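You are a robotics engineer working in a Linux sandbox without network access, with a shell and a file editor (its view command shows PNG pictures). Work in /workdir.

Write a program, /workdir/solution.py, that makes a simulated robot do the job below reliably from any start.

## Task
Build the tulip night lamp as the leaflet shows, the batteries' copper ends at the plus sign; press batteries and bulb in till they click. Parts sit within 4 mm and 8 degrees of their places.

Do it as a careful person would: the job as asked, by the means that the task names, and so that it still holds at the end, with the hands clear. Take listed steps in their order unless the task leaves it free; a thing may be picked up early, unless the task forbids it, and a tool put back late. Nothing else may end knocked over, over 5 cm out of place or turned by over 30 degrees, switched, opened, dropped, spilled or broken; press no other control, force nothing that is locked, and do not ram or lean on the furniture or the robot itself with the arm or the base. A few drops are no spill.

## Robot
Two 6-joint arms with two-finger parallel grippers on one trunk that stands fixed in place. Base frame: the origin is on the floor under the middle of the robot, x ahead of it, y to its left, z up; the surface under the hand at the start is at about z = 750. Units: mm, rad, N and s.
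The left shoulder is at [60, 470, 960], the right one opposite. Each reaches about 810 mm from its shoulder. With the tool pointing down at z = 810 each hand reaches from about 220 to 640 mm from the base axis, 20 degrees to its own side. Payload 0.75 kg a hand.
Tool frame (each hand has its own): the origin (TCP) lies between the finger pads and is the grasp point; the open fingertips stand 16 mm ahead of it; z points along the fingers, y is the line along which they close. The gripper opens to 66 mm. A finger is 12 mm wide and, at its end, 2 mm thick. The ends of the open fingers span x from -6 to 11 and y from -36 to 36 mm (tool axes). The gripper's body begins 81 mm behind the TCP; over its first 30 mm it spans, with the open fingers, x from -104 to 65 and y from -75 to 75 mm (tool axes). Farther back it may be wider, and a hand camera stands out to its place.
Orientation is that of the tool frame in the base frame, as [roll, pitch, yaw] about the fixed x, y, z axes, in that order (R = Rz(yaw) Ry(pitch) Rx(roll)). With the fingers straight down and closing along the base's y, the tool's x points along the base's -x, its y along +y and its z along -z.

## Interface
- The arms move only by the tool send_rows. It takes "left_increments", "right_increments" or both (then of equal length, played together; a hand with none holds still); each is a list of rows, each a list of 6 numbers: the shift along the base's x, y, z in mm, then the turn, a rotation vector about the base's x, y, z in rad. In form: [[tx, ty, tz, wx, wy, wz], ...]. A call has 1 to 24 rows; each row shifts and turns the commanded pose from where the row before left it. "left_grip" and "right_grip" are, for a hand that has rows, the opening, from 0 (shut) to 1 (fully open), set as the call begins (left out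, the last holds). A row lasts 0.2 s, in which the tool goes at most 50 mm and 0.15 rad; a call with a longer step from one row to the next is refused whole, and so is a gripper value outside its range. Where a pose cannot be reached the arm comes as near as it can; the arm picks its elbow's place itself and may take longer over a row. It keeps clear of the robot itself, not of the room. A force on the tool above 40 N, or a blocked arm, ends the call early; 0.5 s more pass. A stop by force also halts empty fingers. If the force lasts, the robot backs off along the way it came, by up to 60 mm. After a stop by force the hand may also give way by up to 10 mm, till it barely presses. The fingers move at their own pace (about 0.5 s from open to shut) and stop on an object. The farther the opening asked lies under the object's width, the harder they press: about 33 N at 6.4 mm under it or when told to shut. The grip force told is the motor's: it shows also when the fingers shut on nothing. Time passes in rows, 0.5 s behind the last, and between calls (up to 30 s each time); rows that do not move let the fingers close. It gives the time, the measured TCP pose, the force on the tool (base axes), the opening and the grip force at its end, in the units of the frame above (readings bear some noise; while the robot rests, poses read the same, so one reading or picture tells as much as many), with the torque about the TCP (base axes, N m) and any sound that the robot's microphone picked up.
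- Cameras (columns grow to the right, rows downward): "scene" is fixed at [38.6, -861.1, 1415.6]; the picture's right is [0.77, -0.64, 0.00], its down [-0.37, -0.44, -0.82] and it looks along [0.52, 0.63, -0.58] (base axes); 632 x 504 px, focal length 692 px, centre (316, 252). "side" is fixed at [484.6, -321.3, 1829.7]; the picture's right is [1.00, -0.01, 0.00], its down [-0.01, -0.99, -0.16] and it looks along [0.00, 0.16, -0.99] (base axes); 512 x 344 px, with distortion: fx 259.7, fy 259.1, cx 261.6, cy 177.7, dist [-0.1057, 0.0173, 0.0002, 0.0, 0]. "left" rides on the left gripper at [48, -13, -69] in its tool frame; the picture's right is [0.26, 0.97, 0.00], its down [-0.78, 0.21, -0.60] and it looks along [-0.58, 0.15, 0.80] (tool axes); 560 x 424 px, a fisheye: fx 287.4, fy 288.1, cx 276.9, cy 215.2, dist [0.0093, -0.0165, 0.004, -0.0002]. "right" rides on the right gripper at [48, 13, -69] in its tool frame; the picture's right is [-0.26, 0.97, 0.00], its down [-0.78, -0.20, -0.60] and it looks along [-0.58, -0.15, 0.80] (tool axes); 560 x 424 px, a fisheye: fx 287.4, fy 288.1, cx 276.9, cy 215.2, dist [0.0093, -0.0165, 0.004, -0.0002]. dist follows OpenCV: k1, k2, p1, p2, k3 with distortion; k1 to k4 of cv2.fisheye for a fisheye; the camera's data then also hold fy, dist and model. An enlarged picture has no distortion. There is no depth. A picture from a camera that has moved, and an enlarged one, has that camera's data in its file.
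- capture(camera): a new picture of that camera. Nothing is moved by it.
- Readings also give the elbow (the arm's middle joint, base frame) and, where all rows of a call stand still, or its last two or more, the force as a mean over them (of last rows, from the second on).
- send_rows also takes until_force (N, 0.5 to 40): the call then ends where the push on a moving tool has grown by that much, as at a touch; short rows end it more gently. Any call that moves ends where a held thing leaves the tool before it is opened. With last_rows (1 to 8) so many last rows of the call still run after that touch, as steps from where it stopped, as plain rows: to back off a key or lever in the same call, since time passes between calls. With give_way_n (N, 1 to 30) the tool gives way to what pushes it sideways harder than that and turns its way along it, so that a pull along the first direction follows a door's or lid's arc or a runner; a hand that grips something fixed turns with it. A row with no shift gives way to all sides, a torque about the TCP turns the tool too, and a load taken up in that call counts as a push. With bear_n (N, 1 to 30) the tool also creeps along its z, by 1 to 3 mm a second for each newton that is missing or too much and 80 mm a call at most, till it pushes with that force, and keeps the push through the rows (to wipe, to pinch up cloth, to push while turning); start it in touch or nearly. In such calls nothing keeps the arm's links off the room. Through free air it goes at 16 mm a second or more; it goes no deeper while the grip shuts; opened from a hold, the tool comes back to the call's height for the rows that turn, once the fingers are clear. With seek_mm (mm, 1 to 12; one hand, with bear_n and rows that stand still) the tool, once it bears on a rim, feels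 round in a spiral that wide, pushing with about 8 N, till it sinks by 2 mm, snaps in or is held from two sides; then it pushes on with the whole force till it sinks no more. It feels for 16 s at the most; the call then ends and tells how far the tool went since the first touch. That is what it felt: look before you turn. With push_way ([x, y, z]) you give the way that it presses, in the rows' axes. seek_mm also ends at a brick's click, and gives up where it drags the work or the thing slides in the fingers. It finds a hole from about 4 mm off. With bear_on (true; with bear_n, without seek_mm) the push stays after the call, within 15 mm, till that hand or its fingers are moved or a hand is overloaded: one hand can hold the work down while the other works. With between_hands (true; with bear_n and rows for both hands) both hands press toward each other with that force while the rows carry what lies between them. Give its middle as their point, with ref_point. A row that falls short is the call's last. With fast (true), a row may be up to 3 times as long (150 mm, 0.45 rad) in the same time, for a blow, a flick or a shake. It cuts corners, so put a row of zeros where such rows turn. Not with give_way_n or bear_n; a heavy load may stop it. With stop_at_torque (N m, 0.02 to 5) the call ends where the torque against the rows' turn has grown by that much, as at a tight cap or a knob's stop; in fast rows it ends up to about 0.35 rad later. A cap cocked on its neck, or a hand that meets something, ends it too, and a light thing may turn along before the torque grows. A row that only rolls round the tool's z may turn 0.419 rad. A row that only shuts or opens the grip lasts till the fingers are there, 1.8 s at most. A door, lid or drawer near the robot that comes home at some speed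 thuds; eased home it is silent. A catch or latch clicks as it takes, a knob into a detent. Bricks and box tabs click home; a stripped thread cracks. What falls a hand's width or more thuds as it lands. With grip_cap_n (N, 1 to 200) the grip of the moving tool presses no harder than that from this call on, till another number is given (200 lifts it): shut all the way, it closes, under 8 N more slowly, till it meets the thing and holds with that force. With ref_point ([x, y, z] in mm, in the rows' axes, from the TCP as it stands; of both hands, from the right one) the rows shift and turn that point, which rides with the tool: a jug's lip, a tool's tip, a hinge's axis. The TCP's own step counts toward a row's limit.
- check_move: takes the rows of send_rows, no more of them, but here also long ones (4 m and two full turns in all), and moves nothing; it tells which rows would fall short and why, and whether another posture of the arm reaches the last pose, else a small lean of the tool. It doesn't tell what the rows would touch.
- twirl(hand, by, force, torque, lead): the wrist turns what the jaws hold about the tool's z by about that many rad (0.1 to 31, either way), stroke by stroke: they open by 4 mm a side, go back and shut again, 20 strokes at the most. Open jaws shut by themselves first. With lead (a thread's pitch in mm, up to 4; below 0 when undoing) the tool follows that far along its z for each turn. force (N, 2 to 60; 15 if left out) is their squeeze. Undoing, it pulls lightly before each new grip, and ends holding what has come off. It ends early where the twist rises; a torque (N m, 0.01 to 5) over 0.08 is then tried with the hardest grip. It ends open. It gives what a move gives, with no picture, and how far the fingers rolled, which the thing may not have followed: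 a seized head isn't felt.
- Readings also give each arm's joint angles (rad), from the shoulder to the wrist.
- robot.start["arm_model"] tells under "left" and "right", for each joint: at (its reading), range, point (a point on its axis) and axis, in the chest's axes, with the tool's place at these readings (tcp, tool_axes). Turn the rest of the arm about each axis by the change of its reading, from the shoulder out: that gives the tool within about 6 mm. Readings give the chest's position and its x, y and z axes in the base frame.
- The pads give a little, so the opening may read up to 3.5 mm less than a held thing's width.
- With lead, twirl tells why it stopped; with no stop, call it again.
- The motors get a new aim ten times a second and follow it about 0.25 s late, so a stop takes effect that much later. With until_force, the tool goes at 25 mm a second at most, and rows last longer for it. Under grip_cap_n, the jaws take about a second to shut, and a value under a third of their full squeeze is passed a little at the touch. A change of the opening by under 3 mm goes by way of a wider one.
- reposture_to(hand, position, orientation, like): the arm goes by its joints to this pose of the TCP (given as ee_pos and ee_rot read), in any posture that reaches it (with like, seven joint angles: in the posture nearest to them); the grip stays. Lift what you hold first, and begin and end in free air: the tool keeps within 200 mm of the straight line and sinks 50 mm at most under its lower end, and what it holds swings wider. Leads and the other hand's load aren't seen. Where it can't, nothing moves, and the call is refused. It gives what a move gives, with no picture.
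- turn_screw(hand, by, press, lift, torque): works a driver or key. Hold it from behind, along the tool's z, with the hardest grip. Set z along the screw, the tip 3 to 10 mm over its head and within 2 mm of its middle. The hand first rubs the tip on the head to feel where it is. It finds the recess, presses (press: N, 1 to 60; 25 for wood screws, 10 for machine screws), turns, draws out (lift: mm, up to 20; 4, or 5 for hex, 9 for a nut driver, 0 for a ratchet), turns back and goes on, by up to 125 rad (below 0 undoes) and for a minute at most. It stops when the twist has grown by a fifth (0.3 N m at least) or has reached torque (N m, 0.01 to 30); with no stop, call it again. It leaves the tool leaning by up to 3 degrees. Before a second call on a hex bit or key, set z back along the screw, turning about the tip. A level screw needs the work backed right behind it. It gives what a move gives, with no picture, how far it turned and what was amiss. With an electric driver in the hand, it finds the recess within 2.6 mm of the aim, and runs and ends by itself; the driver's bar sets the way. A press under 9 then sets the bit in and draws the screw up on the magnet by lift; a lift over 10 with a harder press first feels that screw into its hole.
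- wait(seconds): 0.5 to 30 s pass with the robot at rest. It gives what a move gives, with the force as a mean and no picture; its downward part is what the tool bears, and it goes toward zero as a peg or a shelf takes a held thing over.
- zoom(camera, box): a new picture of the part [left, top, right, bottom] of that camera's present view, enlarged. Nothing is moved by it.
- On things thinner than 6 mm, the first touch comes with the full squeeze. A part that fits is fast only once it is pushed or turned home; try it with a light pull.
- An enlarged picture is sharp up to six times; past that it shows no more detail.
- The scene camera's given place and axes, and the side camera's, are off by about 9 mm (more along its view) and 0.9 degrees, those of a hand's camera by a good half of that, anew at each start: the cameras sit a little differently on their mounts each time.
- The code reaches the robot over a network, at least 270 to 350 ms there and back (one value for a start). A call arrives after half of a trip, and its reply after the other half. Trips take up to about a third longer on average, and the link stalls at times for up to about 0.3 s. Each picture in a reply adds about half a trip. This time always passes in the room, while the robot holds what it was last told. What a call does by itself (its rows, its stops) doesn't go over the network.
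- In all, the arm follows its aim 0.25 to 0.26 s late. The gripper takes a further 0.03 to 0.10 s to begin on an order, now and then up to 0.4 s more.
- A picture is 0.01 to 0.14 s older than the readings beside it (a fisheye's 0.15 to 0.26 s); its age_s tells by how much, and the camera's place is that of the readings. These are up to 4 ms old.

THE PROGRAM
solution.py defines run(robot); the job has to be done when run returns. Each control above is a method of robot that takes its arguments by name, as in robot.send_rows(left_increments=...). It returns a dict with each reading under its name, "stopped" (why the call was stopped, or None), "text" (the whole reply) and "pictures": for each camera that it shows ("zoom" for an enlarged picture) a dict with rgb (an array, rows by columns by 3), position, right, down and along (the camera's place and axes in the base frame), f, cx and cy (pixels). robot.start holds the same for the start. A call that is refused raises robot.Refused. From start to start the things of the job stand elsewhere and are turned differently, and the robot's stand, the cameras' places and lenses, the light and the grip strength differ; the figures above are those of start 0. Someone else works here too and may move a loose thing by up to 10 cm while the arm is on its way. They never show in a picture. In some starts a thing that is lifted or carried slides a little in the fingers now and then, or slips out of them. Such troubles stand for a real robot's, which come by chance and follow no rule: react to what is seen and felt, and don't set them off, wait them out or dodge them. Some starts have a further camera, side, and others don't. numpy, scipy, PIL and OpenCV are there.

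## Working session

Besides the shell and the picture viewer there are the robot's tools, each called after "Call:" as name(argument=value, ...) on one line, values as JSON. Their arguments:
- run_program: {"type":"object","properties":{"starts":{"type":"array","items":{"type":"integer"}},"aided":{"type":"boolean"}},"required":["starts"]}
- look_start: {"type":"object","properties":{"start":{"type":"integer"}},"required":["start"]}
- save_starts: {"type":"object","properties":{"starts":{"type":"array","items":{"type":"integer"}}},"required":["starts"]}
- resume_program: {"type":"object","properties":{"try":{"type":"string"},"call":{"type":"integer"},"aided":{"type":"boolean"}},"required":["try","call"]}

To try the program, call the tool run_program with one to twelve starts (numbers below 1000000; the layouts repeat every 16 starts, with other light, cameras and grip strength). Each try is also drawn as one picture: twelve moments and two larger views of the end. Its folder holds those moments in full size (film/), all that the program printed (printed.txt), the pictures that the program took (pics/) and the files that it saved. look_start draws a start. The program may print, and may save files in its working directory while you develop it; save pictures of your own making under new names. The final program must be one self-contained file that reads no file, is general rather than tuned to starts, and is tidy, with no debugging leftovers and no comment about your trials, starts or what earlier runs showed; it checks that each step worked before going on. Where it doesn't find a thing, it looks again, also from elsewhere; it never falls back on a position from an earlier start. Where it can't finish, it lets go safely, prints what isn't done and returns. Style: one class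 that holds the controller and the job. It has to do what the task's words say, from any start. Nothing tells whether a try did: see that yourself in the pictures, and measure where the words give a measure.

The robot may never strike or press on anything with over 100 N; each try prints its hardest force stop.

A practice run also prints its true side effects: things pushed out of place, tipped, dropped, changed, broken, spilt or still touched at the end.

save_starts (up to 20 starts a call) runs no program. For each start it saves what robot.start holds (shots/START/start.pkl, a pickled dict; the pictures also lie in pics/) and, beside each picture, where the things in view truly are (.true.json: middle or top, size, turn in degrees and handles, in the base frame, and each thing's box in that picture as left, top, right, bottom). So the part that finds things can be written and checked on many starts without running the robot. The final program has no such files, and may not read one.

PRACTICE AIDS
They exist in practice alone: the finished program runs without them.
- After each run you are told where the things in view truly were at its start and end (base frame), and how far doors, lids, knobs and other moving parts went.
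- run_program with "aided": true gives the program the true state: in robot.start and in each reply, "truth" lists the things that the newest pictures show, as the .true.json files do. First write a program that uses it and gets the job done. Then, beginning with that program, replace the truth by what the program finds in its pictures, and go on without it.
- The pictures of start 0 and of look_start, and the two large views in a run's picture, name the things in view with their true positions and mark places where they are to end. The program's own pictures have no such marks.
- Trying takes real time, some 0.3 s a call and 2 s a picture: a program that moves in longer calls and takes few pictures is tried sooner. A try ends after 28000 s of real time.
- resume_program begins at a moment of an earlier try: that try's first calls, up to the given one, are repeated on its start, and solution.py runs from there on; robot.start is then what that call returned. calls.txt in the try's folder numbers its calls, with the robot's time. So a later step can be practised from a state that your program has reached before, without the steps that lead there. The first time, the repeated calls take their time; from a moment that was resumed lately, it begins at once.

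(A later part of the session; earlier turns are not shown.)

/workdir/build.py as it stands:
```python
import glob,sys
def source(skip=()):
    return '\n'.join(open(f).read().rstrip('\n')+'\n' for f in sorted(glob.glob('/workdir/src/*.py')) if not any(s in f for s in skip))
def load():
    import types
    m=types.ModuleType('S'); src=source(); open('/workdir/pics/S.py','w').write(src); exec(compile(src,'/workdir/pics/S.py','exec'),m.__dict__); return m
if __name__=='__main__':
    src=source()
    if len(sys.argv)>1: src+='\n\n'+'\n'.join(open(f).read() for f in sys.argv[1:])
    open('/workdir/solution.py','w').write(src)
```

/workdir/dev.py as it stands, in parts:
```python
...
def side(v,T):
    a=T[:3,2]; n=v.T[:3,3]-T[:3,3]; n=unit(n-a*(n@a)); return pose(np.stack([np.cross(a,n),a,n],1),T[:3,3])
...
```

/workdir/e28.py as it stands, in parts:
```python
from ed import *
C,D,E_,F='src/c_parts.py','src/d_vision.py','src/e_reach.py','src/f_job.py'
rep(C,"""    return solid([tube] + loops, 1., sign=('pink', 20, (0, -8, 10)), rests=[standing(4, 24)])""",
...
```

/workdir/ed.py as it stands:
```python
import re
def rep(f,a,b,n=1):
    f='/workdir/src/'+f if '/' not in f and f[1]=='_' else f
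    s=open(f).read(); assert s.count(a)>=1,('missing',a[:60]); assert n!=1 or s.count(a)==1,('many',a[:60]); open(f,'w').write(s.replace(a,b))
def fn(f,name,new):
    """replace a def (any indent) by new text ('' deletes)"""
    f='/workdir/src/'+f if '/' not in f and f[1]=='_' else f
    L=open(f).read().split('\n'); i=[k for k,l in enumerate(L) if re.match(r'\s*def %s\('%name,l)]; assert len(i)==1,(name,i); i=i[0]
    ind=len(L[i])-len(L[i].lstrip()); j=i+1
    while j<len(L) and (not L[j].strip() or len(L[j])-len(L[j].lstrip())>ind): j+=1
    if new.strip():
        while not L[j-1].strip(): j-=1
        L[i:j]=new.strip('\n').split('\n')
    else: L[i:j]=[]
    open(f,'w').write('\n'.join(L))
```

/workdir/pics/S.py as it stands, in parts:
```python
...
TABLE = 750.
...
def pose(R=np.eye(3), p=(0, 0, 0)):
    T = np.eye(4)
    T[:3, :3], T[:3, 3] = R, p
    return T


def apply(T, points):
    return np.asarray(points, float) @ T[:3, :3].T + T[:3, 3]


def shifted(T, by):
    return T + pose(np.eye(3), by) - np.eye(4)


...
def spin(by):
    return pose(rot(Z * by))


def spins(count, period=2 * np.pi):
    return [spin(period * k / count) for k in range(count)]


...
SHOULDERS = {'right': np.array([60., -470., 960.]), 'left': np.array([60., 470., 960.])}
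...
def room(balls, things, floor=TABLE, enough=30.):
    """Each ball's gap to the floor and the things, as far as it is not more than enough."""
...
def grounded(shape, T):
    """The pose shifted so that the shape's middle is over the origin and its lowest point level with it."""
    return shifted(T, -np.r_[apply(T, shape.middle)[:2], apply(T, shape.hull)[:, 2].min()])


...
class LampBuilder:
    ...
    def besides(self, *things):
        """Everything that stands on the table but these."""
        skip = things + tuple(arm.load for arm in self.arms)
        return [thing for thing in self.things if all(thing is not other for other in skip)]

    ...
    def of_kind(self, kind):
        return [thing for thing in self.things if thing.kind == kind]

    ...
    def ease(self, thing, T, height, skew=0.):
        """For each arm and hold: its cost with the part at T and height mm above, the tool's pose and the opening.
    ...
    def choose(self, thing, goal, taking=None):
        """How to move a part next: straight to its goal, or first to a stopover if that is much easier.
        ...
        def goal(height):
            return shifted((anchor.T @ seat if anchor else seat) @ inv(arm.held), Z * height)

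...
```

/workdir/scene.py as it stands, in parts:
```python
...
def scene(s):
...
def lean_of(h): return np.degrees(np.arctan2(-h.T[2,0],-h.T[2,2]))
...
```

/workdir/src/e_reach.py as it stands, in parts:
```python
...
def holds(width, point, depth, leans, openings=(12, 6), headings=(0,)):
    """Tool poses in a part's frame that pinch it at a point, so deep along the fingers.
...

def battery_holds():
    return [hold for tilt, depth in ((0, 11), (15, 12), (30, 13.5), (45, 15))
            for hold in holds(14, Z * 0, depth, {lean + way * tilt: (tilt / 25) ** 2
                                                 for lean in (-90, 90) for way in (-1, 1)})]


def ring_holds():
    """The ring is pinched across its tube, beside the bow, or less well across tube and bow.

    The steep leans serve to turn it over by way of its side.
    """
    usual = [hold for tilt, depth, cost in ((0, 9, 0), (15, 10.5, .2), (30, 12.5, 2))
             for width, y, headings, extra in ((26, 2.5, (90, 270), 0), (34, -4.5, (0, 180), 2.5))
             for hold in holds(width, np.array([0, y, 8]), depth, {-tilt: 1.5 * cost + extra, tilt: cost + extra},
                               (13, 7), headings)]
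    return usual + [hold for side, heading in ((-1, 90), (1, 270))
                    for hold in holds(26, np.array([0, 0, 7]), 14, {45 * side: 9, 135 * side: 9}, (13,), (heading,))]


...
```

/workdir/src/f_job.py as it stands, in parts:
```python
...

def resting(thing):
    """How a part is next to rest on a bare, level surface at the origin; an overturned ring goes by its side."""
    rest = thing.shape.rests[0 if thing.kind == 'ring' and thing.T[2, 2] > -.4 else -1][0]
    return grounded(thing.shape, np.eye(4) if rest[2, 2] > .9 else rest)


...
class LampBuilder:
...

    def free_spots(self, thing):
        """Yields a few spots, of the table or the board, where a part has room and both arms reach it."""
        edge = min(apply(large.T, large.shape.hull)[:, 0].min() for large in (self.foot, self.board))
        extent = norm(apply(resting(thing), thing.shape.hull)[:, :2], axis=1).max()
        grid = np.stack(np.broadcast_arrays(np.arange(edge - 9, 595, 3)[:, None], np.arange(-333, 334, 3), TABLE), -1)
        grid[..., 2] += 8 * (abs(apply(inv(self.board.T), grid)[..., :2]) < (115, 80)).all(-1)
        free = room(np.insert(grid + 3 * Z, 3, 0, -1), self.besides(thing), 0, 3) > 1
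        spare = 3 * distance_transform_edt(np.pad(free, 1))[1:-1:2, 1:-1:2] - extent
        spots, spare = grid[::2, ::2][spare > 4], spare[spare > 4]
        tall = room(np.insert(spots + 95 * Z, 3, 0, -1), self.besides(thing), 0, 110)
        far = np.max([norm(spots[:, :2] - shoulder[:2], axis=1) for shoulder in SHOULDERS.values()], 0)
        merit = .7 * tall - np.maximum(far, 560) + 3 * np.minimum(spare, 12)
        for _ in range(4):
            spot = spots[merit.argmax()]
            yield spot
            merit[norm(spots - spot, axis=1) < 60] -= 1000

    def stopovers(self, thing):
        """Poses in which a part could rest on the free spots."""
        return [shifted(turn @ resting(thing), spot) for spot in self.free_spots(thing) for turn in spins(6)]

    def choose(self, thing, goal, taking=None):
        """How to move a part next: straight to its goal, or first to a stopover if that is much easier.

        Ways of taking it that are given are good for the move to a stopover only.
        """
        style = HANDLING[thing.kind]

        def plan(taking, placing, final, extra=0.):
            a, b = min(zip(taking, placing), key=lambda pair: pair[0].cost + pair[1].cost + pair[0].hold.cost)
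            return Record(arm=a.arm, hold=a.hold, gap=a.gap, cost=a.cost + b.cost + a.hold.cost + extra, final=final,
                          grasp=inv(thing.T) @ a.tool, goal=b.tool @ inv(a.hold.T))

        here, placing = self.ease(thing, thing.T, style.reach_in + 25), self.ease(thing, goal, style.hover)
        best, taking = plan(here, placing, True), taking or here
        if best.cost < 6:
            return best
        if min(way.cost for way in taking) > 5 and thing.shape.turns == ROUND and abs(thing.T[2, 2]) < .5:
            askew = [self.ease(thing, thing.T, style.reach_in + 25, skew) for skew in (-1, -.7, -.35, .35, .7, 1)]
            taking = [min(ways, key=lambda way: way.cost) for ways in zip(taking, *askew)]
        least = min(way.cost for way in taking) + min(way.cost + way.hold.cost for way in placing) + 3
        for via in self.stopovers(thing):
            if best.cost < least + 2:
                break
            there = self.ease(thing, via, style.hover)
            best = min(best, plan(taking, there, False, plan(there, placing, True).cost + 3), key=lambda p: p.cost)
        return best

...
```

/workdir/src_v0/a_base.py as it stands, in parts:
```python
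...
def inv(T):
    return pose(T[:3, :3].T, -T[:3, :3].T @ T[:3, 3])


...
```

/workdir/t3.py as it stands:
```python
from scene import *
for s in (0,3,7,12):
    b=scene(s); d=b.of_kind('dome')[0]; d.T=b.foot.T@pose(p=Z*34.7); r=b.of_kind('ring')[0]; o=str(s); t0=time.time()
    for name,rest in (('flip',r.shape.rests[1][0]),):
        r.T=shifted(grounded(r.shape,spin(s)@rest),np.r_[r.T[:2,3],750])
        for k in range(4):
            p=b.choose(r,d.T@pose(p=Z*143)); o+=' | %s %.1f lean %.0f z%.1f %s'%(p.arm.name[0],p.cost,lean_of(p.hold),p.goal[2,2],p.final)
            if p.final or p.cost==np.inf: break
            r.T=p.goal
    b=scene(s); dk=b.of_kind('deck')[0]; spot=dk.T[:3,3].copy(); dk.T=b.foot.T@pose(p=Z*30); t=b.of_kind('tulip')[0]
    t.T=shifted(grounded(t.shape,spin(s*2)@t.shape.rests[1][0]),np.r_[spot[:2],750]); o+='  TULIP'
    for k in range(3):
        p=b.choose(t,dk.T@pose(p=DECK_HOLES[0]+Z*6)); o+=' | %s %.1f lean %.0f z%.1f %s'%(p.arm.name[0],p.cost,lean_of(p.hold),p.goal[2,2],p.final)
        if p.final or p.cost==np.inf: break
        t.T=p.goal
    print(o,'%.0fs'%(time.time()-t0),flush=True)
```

```bash
cd /workdir && cat > t4.py <<'E'
from scene import *
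for s in (0,3,7):
    b=scene(s); d=b.of_kind('dome')[0]; d.T=b.foot.T@pose(p=Z*34.7); r=b.of_kind('ring')[0]; spot=b.of_kind('deck')[0].T[:2,3].copy(); b.of_kind('deck')[0].T=b.foot.T@pose(p=Z*30)
    for name,rest in (('flip',r.shape.rests[1][0]),('bow',r.shape.rests[2][0])):
      for yaw in range(0,360,45):
        r.T=shifted(grounded(r.shape,spin(np.radians(yaw))@rest),np.r_[spot,750])
        w=b.ease(r,r.T,41)
        print(s,name,yaw,' '.join('%s%d:%.0f'%(x.arm.name[0],lean_of(x.hold),x.cost) for x in w if abs(lean_of(x.hold))>40))
    w=b.ease(r,d.T@pose(p=Z*143),52); print('seat',' '.join('%s%d:%.0f'%(x.arm.name[0],lean_of(x.hold),x.cost) for x in w if abs(lean_of(x.hold))>40))
E
OMP_NUM_THREADS=1 timeout 500 python3 t4.py
```

```text
0 flip 0 r-45:inf r-135:1 r45:inf r135:0 l-45:inf l-135:inf l45:inf l135:inf
0 flip 45 r-45:inf r-135:1 r45:inf r135:0 l-45:inf l-135:inf l45:inf l135:inf
0 flip 90 r-45:inf r-135:inf r45:inf r135:1 l-45:inf l-135:inf l45:inf l135:inf
0 flip 135 r-45:inf r-135:63 r45:inf r135:74 l-45:inf l-135:inf l45:inf l135:inf
0 flip 180 r-45:inf r-135:1 r45:inf r135:1 l-45:inf l-135:inf l45:inf l135:inf
0 flip 225 r-45:inf r-135:1 r45:inf r135:2 l-45:inf l-135:inf l45:inf l135:inf
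0 flip 270 r-45:inf r-135:inf r45:inf r135:inf l-45:inf l-135:inf l45:inf l135:inf
0 flip 315 r-45:inf r-135:2 r45:inf r135:1 l-45:inf l-135:inf l45:inf l135:inf
0 bow 0 r-45:1 r-135:0 r45:0 r135:1 l-45:inf l-135:inf l45:inf l135:inf
0 bow 45 r-45:1 r-135:0 r45:0 r135:1 l-45:inf l-135:inf l45:inf l135:inf
0 bow 90 r-45:inf r-135:4 r45:1 r135:inf l-45:inf l-135:inf l45:inf l135:inf
0 bow 135 r-45:33 r-135:1 r45:41 r135:2 l-45:inf l-135:inf l45:inf l135:inf
0 bow 180 r-45:1 r-135:0 r45:0 r135:1 l-45:inf l-135:inf l45:inf l135:inf
0 bow 225 r-45:1 r-135:0 r45:0 r135:1 l-45:inf l-135:inf l45:inf l135:inf
0 bow 270 r-45:inf r-135:1 r45:4 r135:inf l-45:inf l-135:inf l45:inf l135:inf
0 bow 315 r-45:2 r-135:47 r45:1 r135:39 l-45:inf l-135:inf l45:inf l135:inf
seat r-45:1 r-135:inf r45:1 r135:inf l-45:inf l-135:inf l45:inf l135:inf
3 flip 0 r-45:inf r-135:1 r45:inf r135:0 l-45:inf l-135:inf l45:inf l135:inf
3 flip 45 r-45:inf r-135:2 r45:inf r135:0 l-45:inf l-135:inf l45:inf l135:inf
3 flip 90 r-45:inf r-135:inf r45:inf r135:0 l-45:inf l-135:inf l45:inf l135:inf
3 flip 135 r-45:inf r-135:2 r45:inf r135:0 l-45:inf l-135:inf l45:inf l135:inf
3 flip 180 r-45:inf r-135:1 r45:inf r135:0 l-45:inf l-135:inf l45:inf l135:inf
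3 flip 225 r-45:inf r-135:3 r45:inf r135:1 l-45:inf l-135:inf l45:inf l135:inf
3 flip 270 r-45:inf r-135:inf r45:inf r135:inf l-45:inf l-135:inf l45:inf l135:inf
3 flip 315 r-45:inf r-135:2 r45:inf r135:0 l-45:inf l-135:inf l45:inf l135:inf
3 bow 0 r-45:1 r-135:0 r45:0 r135:1 l-45:inf l-135:inf l45:inf l135:inf
3 bow 45 r-45:2 r-135:1 r45:0 r135:2 l-45:inf l-135:inf l45:inf l135:inf
3 bow 90 r-45:inf r-135:inf r45:0 r135:inf l-45:inf l-135:inf l45:inf l135:inf
3 bow 135 r-45:2 r-135:0 r45:0 r135:2 l-45:inf l-135:inf l45:inf l135:inf
3 bow 180 r-45:1 r-135:0 r45:0 r135:1 l-45:inf l-135:inf l45:inf l135:inf
3 bow 225 r-45:2 r-135:0 r45:1 r135:2 l-45:inf l-135:inf l45:inf l135:inf
3 bow 270 r-45:inf r-135:0 r45:inf r135:inf l-45:inf l-135:inf l45:inf l135:inf
3 bow 315 r-45:2 r-135:0 r45:0 r135:2 l-45:inf l-135:inf l45:inf l135:inf
seat r-45:3 r-135:inf r45:2 r135:inf l-45:inf l-135:inf l45:inf l135:inf
7 flip 0 r-45:inf r-135:2 r45:inf r135:0 l-45:inf l-135:inf l45:inf l135:inf
7 flip 45 r-45:inf r-135:1 r45:inf r135:0 l-45:inf l-135:inf l45:inf l135:inf
7 flip 90 r-45:inf r-135:4 r45:inf r135:0 l-45:inf l-135:inf l45:inf l135:inf
7 flip 135 r-45:inf r-135:inf r45:inf r135:6 l-45:inf l-135:inf l45:inf l135:inf
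7 flip 180 r-45:inf r-135:1 r45:inf r135:0 l-45:inf l-135:inf l45:inf l135:inf
7 flip 225 r-45:inf r-135:1 r45:inf r135:19 l-45:inf l-135:inf l45:inf l135:inf
7 flip 270 r-45:inf r-135:inf r45:inf r135:185 l-45:inf l-135:inf l45:inf l135:inf
7 flip 315 r-45:inf r-135:inf r45:inf r135:23 l-45:inf l-135:inf l45:inf l135:inf
7 bow 0 r-45:1 r-135:0 r45:0 r135:1 l-45:inf l-135:inf l45:inf l135:inf
7 bow 45 r-45:1 r-135:9 r45:0 r135:1 l-45:inf l-135:inf l45:inf l135:inf
7 bow 90 r-45:4 r-135:166 r45:0 r135:inf l-45:inf l-135:inf l45:inf l135:inf
7 bow 135 r-45:inf r-135:13 r45:1 r135:inf l-45:inf l-135:inf l45:inf l135:inf
7 bow 180 r-45:1 r-135:0 r45:0 r135:1 l-45:inf l-135:inf l45:inf l135:inf
7 bow 225 r-45:1 r-135:0 r45:3 r135:1 l-45:inf l-135:inf l45:inf l135:inf
7 bow 270 r-45:inf r-135:0 r45:154 r135:4 l-45:inf l-135:inf l45:inf l135:inf
7 bow 315 r-45:inf r-135:1 r45:7 r135:inf l-45:inf l-135:inf l45:inf l135:inf
seat r-45:0 r-135:inf r45:0 r135:inf l-45:inf l-135:inf l45:inf l135:inf
```

```bash
cd /workdir && cat > e29.py <<'E'
from ed import *
E_='src/e_reach.py'
rep(E_,'''    return usual + [hold for side, heading in ((-1, 90), (1, 270))
                    for hold in holds(26, np.array([0, 0, 7]), 14, {45 * side: 9, 135 * side: 9}, (13,), (heading,))]''','''    return usual + [hold for (side, heading), (lean, depth) in product(((-1, 90), (1, 270)), STEEP_LEANS)
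                    for hold in holds(26, Z * 7, depth, {side * lean: 9}, (11,), (heading,))]''')
rep(E_,"def battery_holds():","STEEP_LEANS = (45, 14), (135, 14), (150, 12)\n\n\ndef battery_holds():")
E
python3 e29.py; sed -i 's/for s in (0,3,7,12)/for s in (0,3,7,12,5,9)/' t3.py; OMP_NUM_THREADS=1 timeout 500 python3 t3.py;  python3 build.py trace.py x_drop.py
```

```text
0 | r 317.2 lean -135 z0.0 False | l 14.1 lean -30 z1.0 False | r 4.4 lean 30 z1.0 True  TULIP | r 3.4 lean 48 z1.0 True 2s
3 | r inf lean -0 z1.0 True  TULIP | r 1.1 lean 40 z1.0 True 1s
7 | r 166.7 lean -135 z0.0 False | r 53.2 lean -45 z1.0 True  TULIP | r 3.0 lean 48 z1.0 True 2s
12 | r inf lean -0 z1.0 True  TULIP | r 1.0 lean 40 z1.0 True 1s
5 | r 197.0 lean -150 z-0.0 False | r 56.7 lean -45 z1.0 True  TULIP | r 2.5 lean 40 z1.0 True 2s
9 | r inf lean -0 z1.0 True  TULIP | r 1.4 lean 40 z1.0 True 1s
```

```bash
cd /workdir && cat > t5.py <<'E'
from scene import *
rng=np.random.default_rng(int(sys.argv[1]))
for s in range(int(sys.argv[1]),16,2):
    b=scene(s); d=b.of_kind('dome')[0]; d.T=b.foot.T@pose(p=Z*34.7); r=b.of_kind('ring')[0]; o=str(s); t0=time.time()
    b.things=[t for t in b.things if t.kind not in('deck','tulip','bulb','battery')]
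    for k in range(2):
        while 1:
            a=rng.uniform(0,6.28); p=b.foot.T[:3,3]+rng.uniform(100,220)*np.array([np.cos(a),np.sin(a),0])
            if room(np.r_[p+Z*10,25],b.besides(r),0)>0 and 280<p[0]<620: break
        r.T=shifted(grounded(r.shape,spin(rng.uniform(0,7))@r.shape.rests[1][0]),p); o+='\n  %s take %.0f'%(p[:2].round(),min(w.cost for w in b.ease(r,r.T,41)))
        for k in range(4):
            p=b.choose(r,d.T@pose(p=Z*143)); o+=' | %s %.1f lean %.0f %s %s'%(p.arm.name[0],p.cost,lean_of(p.hold),p.goal[:2,3].round(),p.final)
            if p.final or p.cost==np.inf: break
            r.T=p.goal
    print(o,'%.0fs'%(time.time()-t0),flush=True)
E
export OMP_NUM_THREADS=1; (timeout 500 python3 t5.py 0 > /tmp/a0 2>&1 &) ; timeout 500 python3 t5.py 1 > /tmp/a1 2>&1; sleep 5; cat /tmp/a0 /tmp/a1
```

```text
0
  [ 487. -299.] take 0 | r 24.6 lean 135 [ 360. -121.] False | r 6.6 lean -30 [ 574. -199.] True
  [ 552. -363.] take 0 | r 25.4 lean 135 [ 360. -121.] False | r 6.6 lean -30 [ 574. -199.] True 1s
2
  [ 529. -267.] take 0 | r inf lean -0 [ 489. -175.] True
  [581.   7.] take 3 | l 164.2 lean -135 [420.  79.] False | r 8.5 lean -30 [ 354. -120.] False | r 1.0 lean 15 [ 489. -175.] True 2s
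4
  [ 405. -121.] take 184 | r 602.5 lean 135 [235. -61.] False | l 27.1 lean -30 [422. -58.] False | r 0.9 lean 15 [ 292. -141.] True
  [ 473. -163.] take 53 | r 535.7 lean -135 [235. -61.] False | l 27.1 lean -30 [422. -58.] False | r 0.9 lean 15 [ 292. -141.] True 3s
6
  [ 510. -327.] take 1 | r inf lean -0 [ 566. -191.] True
  [ 537. -351.] take inf | r inf lean -0 [ 566. -191.] True 1s
8
  [ 306. -185.] take 0 | r 201.5 lean 135 [ 384. -121.] False | r 8.1 lean -30 [ 379. -120.] False | r 0.5 lean 15 [ 512. -204.] True
  [ 610. -285.] take 154 | r 399.5 lean 150 [ 370. -113.] False | r 189.7 lean -45 [ 512. -204.] True 2s
10
  [ 614. -355.] take 1 | r inf lean -0 [ 585. -230.] True
  [ 466. -295.] take 1 | r inf lean -0 [ 585. -230.] True 1s
12
  [545. -40.] take inf | r inf lean -0 [ 478. -242.] True
  [ 323. -163.] take 26 | r inf lean -0 [ 478. -242.] True 1s
14
  [ 491. -218.] take 32 | r inf lean -0 [484. -58.] True
  [ 517. -204.] take 3 | r inf lean -0 [484. -58.] True 1s
1
  [ 562. -194.] take 98 | r 190.8 lean -150 [ 301. -107.] False | l 11.1 lean -30 [357. -78.] False | r 2.9 lean 30 [492. -62.] True
  [356. -95.] take inf | r inf lean -0 [492. -62.] True 2s
3
  [ 314. -332.] take 145 | r 505.7 lean -135 [ 258. -101.] False | r 231.0 lean -45 [ 314. -198.] True
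  [ 528. -225.] take 3 | r 330.7 lean 150 [ 244. -109.] False | r 16.0 lean -45 [ 314. -198.] True 2s
5
  [ 353. -251.] take 125 | r 173.7 lean 150 [ 287. -101.] False | l 9.8 lean -30 [287. -94.] False | r 0.6 lean -0 [ 482. -217.] True
  [ 511. -388.] take 0 | r 25.2 lean 135 [287. -85.] False | r 6.7 lean -30 [ 482. -217.] True 2s
7
  [ 391. -110.] take 0 | r 21.6 lean -135 [ 285. -109.] False | r 7.2 lean -30 [ 495. -137.] True
  [ 598. -274.] take inf | r inf lean -0 [ 495. -137.] True 2s
9
  [ 381. -305.] take 71 | r 160.8 lean -150 [323. -61.] False | r 11.3 lean -45 [ 295. -169.] True
  [ 297. -287.] take 5 | r 65.8 lean 150 [323. -61.] False | r 11.3 lean -45 [ 295. -169.] True 3s
11
  [ 456. -412.] take 0 | r 18.5 lean 135 [342. -61.] False | r 5.5 lean -30 [ 332. -251.] True
  [ 509. -243.] take 140 | r 157.7 lean -135 [342. -61.] False | r 5.5 lean -30 [ 332. -251.] True 1s
13
  [ 506. -238.] take inf | r inf lean -0 [ 438. -123.] True
  [ 312. -274.] take 0 | r 624.4 lean 135 [246. -53.] False | r 233.8 lean -45 [299. -38.] False | r 0.7 lean -0 [ 438. -123.] True 2s
15
  [ 463. -247.] take 100 | r 254.6 lean -150 [352. -53.] False | r 76.5 lean -30 [ 344. -154.] True
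  [ 523. -126.] take 1 | r 89.8 lean 135 [352. -53.] False | r 76.5 lean -30 [ 344. -154.] True 3s
```

```bash
cd /workdir && cat > e30.py <<'E'
from ed import *
E_,F='src/e_reach.py','src/f_job.py'
rep(E_,"STEEP_LEANS = (45, 14), (135, 14), (150, 12)","STEEP_LEANS = (45, 14), (135, 14), (150, 12), (180, 10), (200, 11)")
rep(F,'''def resting(thing):
    """How a part is next to rest on a bare, level surface at the origin; an overturned ring goes by its side."""
    rest = thing.shape.rests[0 if thing.kind == 'ring' and thing.T[2, 2] > -.4 else -1][0]
    return grounded(thing.shape, np.eye(4) if rest[2, 2] > .9 else rest)''','''def resting(thing):
    """The ways a part may next rest on a level surface at the origin; only an overturned ring has more than one."""
    rests = [rest for rest, _ in thing.shape.rests]
    rests = rests[:1] if len(rests) == 1 or thing.kind == 'ring' and thing.T[2, 2] > -.4 else rests[:0:-1]
    return [grounded(thing.shape, np.eye(4) if rest[2, 2] > .9 else rest) for rest in rests]''')
fn(F,'free_spots','''    def free_spots(self, thing):
        """Yields spots of the table or the board with room for a part: four for both arms, then two for the right."""
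        edge = min(apply(large.T, large.shape.hull)[:, 0].min() for large in (self.foot, self.board))
        extent = norm(apply(resting(thing)[-1], thing.shape.hull)[:, :2], axis=1).max()
        grid = np.stack(np.broadcast_arrays(np.arange(edge - 9, 595, 3)[:, None], np.arange(-333, 334, 3), TABLE), -1)
        grid[..., 2] += 8 * (abs(apply(inv(self.board.T), grid)[..., :2]) < (115, 80)).all(-1)
        free = room(np.insert(grid + 3 * Z, 3, 0, -1), self.besides(thing), 0, 3) > 1
        spare = 3 * distance_transform_edt(np.pad(free, 1))[1:-1:2, 1:-1:2] - extent
        spots, spare = grid[::2, ::2][spare > 4], spare[spare > 4]
        tall = room(np.insert(spots + 95 * Z, 3, 0, -1), self.besides(thing), 0, 160)
        right, left = (norm(spots[:, :2] - SHOULDERS[arm.name][:2], axis=1) for arm in self.arms)
        shared = .7 * np.minimum(tall, 110) - np.maximum(np.maximum(right, left), 560)
        merit = 3 * np.minimum(spare, 12)
        for handiness in [shared] * 4 + [tall - np.maximum(right, 420)] * 2:
            spot = spots[np.argmax(merit + handiness)]
            yield spot
            merit[norm(spots - spot, axis=1) < 60] -= 1000
''')
rep(F,"return [shifted(turn @ resting(thing), spot) for spot in self.free_spots(thing) for turn in spins(6)]",
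"return [shifted(turn @ rest, spot) for rest in resting(thing) for spot in self.free_spots(thing)\n                for turn in spins(6)]")
rep(F,'''            best = min(best, plan(taking, there, False, plan(there, placing, True).cost + 3), key=lambda p: p.cost)''',
'''            onward = plan(there, placing, True).cost
            if via[2, 2] < -.9:
                onward = 30 + min(way.cost for way in there if way.hold.T[2, 2] < .9)
            best = min(best, plan(taking, there, False, onward + 3), key=lambda p: p.cost)''')
E
python3 e30.py; export OMP_NUM_THREADS=1; (timeout 500 python3 t5.py 0 > /tmp/a0 2>&1 &) ; timeout 500 python3 t5.py 1 > /tmp/a1 2>&1; sleep 8; cat /tmp/a0 /tmp/a1 | sed 's/False//g; s/lean//g'
```

```text
0
  [ 487. -299.] take 0 | r 19.0  -135 [ 365. -227.]  | r 6.1  -30 [ 574. -199.] True
  [ 552. -363.] take 0 | r 19.7  -135 [ 365. -227.]  | r 6.1  -30 [ 574. -199.] True 3s
2
  [ 529. -267.] take 0 | r 42.5  150 [ 359. -292.]  | r 42.2  150 [ 359. -292.]  | r 42.2  150 [ 359. -292.]  | r 42.2  150 [ 359. -292.] 
  [581.   7.] take 3 | l 45.7  -135 [408.  72.]  | l 42.6  -180 [413.  80.]  | l 42.4  -180 [413.  80.]  | l 42.4  -180 [413.  80.]  9s
4
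  [ 405. -121.] take 0 | r 42.7  160 [ 440. -296.]  | r 17.3  -135 [ 440. -283.]  | r 4.3  -30 [ 292. -141.] True
  [ 473. -163.] take 0 | r 42.4  -180 [ 380. -296.]  | r 17.4  135 [ 440. -283.]  | r 4.3  -30 [ 292. -141.] True 5s
6
  [ 510. -327.] take 0 | r 42.1  180 [ 359. -288.]  | r 42.0  180 [ 359. -288.]  | r 42.0  180 [ 359. -288.]  | r 42.0  180 [ 359. -288.] 
  [ 537. -351.] take 0 | r 42.0  180 [ 359. -288.]  | r 42.0  180 [ 359. -288.]  | r 42.0  180 [ 359. -288.]  | r 42.0  180 [ 359. -288.]  10s
8
  [ 306. -185.] take 0 | r 24.0  135 [ 370. -293.]  | r 7.8  -30 [ 379. -120.]  | r 0.5  15 [ 512. -204.] True
  [ 610. -285.] take 16 | r 58.7  -180 [ 377. -302.]  | r 24.0  135 [ 370. -293.]  | r 7.8  -30 [ 379. -120.]  | r 0.5  15 [ 512. -204.] True 5s
10
  [ 614. -355.] take 1 | r 42.8  150 [ 383. -232.]  | r 42.2  150 [ 383. -232.]  | r 42.2  150 [ 383. -232.]  | r 42.2  150 [ 383. -232.] 
  [ 466. -295.] take 1 | r 43.2  135 [ 381. -300.]  | r 42.2  150 [ 383. -232.]  | r 42.2  150 [ 383. -232.]  | r 42.2  150 [ 383. -232.]  9s
12
  [545. -40.] take 6 | r 48.6  -160 [ 312. -294.]  | r 42.1  150 [ 312. -204.]  | r 42.0  180 [ 312. -204.]  | r 42.0  180 [ 312. -204.] 
  [ 323. -163.] take 0 | r 42.4  180 [ 312. -204.]  | r 42.0  180 [ 312. -204.]  | r 42.0  180 [ 312. -204.]  | r 42.0  180 [ 312. -204.]  9s
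1
  [ 562. -194.] take 3 | r 44.9  -180 [ 351. -288.]  | r 18.1  -135 [ 355. -299.]  | r 4.8  -30 [492. -62.] True
  [356. -95.] take 26 | r 68.8  -180 [ 351. -288.]  | r 18.1  -135 [ 355. -299.]  | r 4.8  -30 [492. -62.] True 5s
3
  [ 314. -332.] take 0 | r 42.5  160 [ 443. -296.]  | r 21.1  135 [ 503. -283.]  | r 7.1  -30 [ 314. -198.] True
  [ 528. -225.] take 0 | r 29.6  150 [ 503. -299.]  | r 12.7  45 [ 314. -198.] True 6s
5
  [ 353. -251.] take 0 | r 42.6  160 [ 317. -296.]  | r 18.1  135 [ 310. -287.]  | r 4.8  -30 [ 482. -217.] True
  [ 511. -388.] take 0 | r 18.0  135 [ 310. -287.]  | r 4.8  -30 [ 482. -217.] True 4s
7
  [ 391. -110.] take 0 | r 17.8  -135 [ 345. -299.]  | r 4.6  -30 [ 495. -137.] True
  [ 598. -274.] take 0 | r 42.5  -160 [ 349. -294.]  | r 17.1  135 [ 320. -227.]  | r 4.3  -30 [ 495. -137.] True 4s
9
  [ 381. -305.] take 0 | r 42.5  160 [ 442. -296.]  | r 17.1  -135 [ 442. -283.]  | r 4.1  -30 [ 295. -169.] True
  [ 297. -287.] take 2 | r 31.9  150 [ 442. -299.]  | r 11.4  -45 [ 295. -169.] True 6s
11
  [ 456. -412.] take 0 | r 17.4  135 [ 485. -283.]  | r 4.0  -30 [ 332. -251.] True
  [ 509. -243.] take 0 | r 42.4  -180 [ 485. -296.]  | r 17.4  135 [ 485. -283.]  | r 4.0  -30 [ 332. -251.] True 4s
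13
  [ 506. -238.] take 0 | r 42.0  180 [ 399. -288.]  | r 42.0  180 [ 399. -288.]  | r 42.0  180 [ 399. -288.]  | r 42.0  180 [ 399. -288.] 
  [ 312. -274.] take 0 | r 42.2  150 [ 399. -288.]  | r 42.0  180 [ 399. -288.]  | r 42.0  180 [ 399. -288.]  | r 42.0  180 [ 399. -288.]  12s
15
  [ 463. -247.] take 0 | r 42.4  160 [ 443. -302.]  | r 18.2  135 [ 503. -283.]  | r 4.2  -30 [ 344. -154.] True
  [ 523. -126.] take 1 | r 18.5  -135 [ 503. -283.]  | r 4.2  -30 [ 344. -154.] True 4s
```

```bash
cd /workdir && cat > e31.py <<'E'
from ed import *
F='src/f_job.py'
rep(F,'''            if via[2, 2] < -.9:
                onward = 30 + min(way.cost for way in there if way.hold.T[2, 2] < .9)''','''            if thing.kind == 'ring' and via[2, 2] < .5:
                onward = 15 * (1 - via[2, 2]) + min(way.cost for way in there if way.hold.T[2, 2] < -.9 * via[2, 2])''')
rep(F,'''        Ways of taking it that are given are good for the move to a stopover only.''','''        Ways of taking it that are given are good for the move to a stopover only. A stopover at which the ring is
        not yet upright is rated by the holds that turn it further.''')
E
python3 e31.py; export OMP_NUM_THREADS=1; (timeout 500 python3 t5.py 0 > /tmp/a0 2>&1 &) ; timeout 500 python3 t5.py 1 > /tmp/a1 2>&1; sleep 8; cat /tmp/a0 /tmp/a1 | sed 's/False//g; s/lean//g; s/\[[^]]*\]//g'; python3 scene.py 0 4 8 10
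```

```text
0
   take 0 | r 28.0  -135   | r 6.1  -30  True
   take 0 | r 28.6  150   | r 6.8  -30  True 2s
2
   take 0 | r 28.1  -135   | r 10.1  -30   | r 0.6  15  True
   take 3 | l 30.7  -135   | r 13.9  -45   | r 0.6  15  True 3s
4
   take 0 | r 42.7  160   | r 28.1  135   | l 9.5  -30   | r 0.9  15  True
   take 0 | r 42.4  -180   | r 28.1  135   | l 9.5  -30   | r 0.9  15  True 6s
6
   take 0 | r 29.2  150   | r 10.2  -30   | r 1.9  15  True
   take 0 | r 42.0  180   | r 28.5  150   | r 10.2  -30   | r 1.9  15  True 5s
8
   take 0 | r 28.3  135   | l 10.3  -30   | r 2.2  30  True
   take 16 | r 58.7  -180   | r 28.3  135   | l 10.3  -30   | r 2.2  30  True 5s
10
   take 1 | r 28.6  -135   | r 9.1  -30   | r 2.0  15  True
   take 1 | r 29.0  135   | r 9.1  -30   | r 2.0  15  True 3s
12
   take 6 | r 48.6  -160   | r 29.2  150   | l 11.3  -30   | r 2.7  30  True
   take 0 | r 42.4  180   | r 29.1  150   | l 11.3  -30   | r 2.7  30  True 6s
14
   take 0 | r 42.5  160   | r 28.3  -135   | r 9.9  -30   | r 2.7  30  True
   take 0 | r 42.4  -180   | r 28.3  -135   | r 9.9  -30   | r 2.7  30  True 6s
1
   take 3 | r 44.9  -180   | r 28.4  -135   | r 4.8  -30  True
   take 26 | r 68.8  -180   | r 28.4  -135   | r 4.8  -30  True 4s
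3
   take 0 | r 42.5  160   | r 28.7  135   | l 10.2  -30   | r 2.5  -15  True
   take 0 | r 33.3  150   | r 12.7  45  True 5s
5
   take 0 | r 42.6  160   | r 28.5  135   | r 4.8  -30  True
   take 0 | r 28.1  -135   | r 5.1  -30  True 3s
7
   take 0 | r 28.3  -135   | r 4.6  -30  True
   take 0 | r 42.5  -160   | r 28.0  135   | r 4.3  -30  True 3s
9
   take 0 | r 42.5  160   | r 28.3  135   | r 11.4  -45  True
   take 2 | r 35.7  150   | r 11.4  -45  True 6s
11
   take 0 | r 28.5  135   | l 9.5  -30   | r 0.4  15  True
   take 0 | r 42.4  -180   | r 28.5  135   | l 9.5  -30   | r 0.4  15  True 5s
13
   take 0 | r 42.0  180   | r 28.6  150   | r 8.0  -30   | r 0.4  -0  True
   take 0 | r 28.2  135   | r 7.7  -30   | r 0.4  -0  True 5s
15
   take 0 | r 42.4  160   | r 28.8  135   | l 13.0  -30   | r 2.6  30  True
   take 1 | r 29.3  135   | l 13.0  -30   | r 2.6  30  True 5s
0: bat l7.9/-75* bat r1.7/75 dec r0.1/12 bul r0.6/55 tul r3.9/48 tul r0.1/33 tul r0.4/33 dom r0.5/32 rin r99.7/30*(g47 s0.7 dome -20.2 r14) 5s
4: bat l6.3/-90* bat l6.2/-90* dec r0.3/-0 bul l10.5/75(g28 s0.0 board -1.1 r1) tul l1.1/40 tul r0.4/33 tul r0.3/25 dom r0.1/22 rin r0.6/-0 12s
8: bat l17.6/-90*(g20 s0.0 board -0.5 r1) bat r0.4/90 dec r0.2/12 bul r29.1/110*(g28 s0.8 tulip -4.9 r14) tul r4.9/48 tul r0.4/33 tul r0.0/25 dom r0.0/22 rin r3.1/30 6s
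10: bat l24.8/-135*(g26 s2.2) bat r1.7/90 dec r0.2/12 bul r0.9/55 tul r0.7/40 tul r0.2/33 tul r0.1/25 dom r0.4/32 rin l6.3/15* 4s
```

```bash
cd /workdir && python3 build.py trace.py x_drop.py
```

```text
(no output)
```

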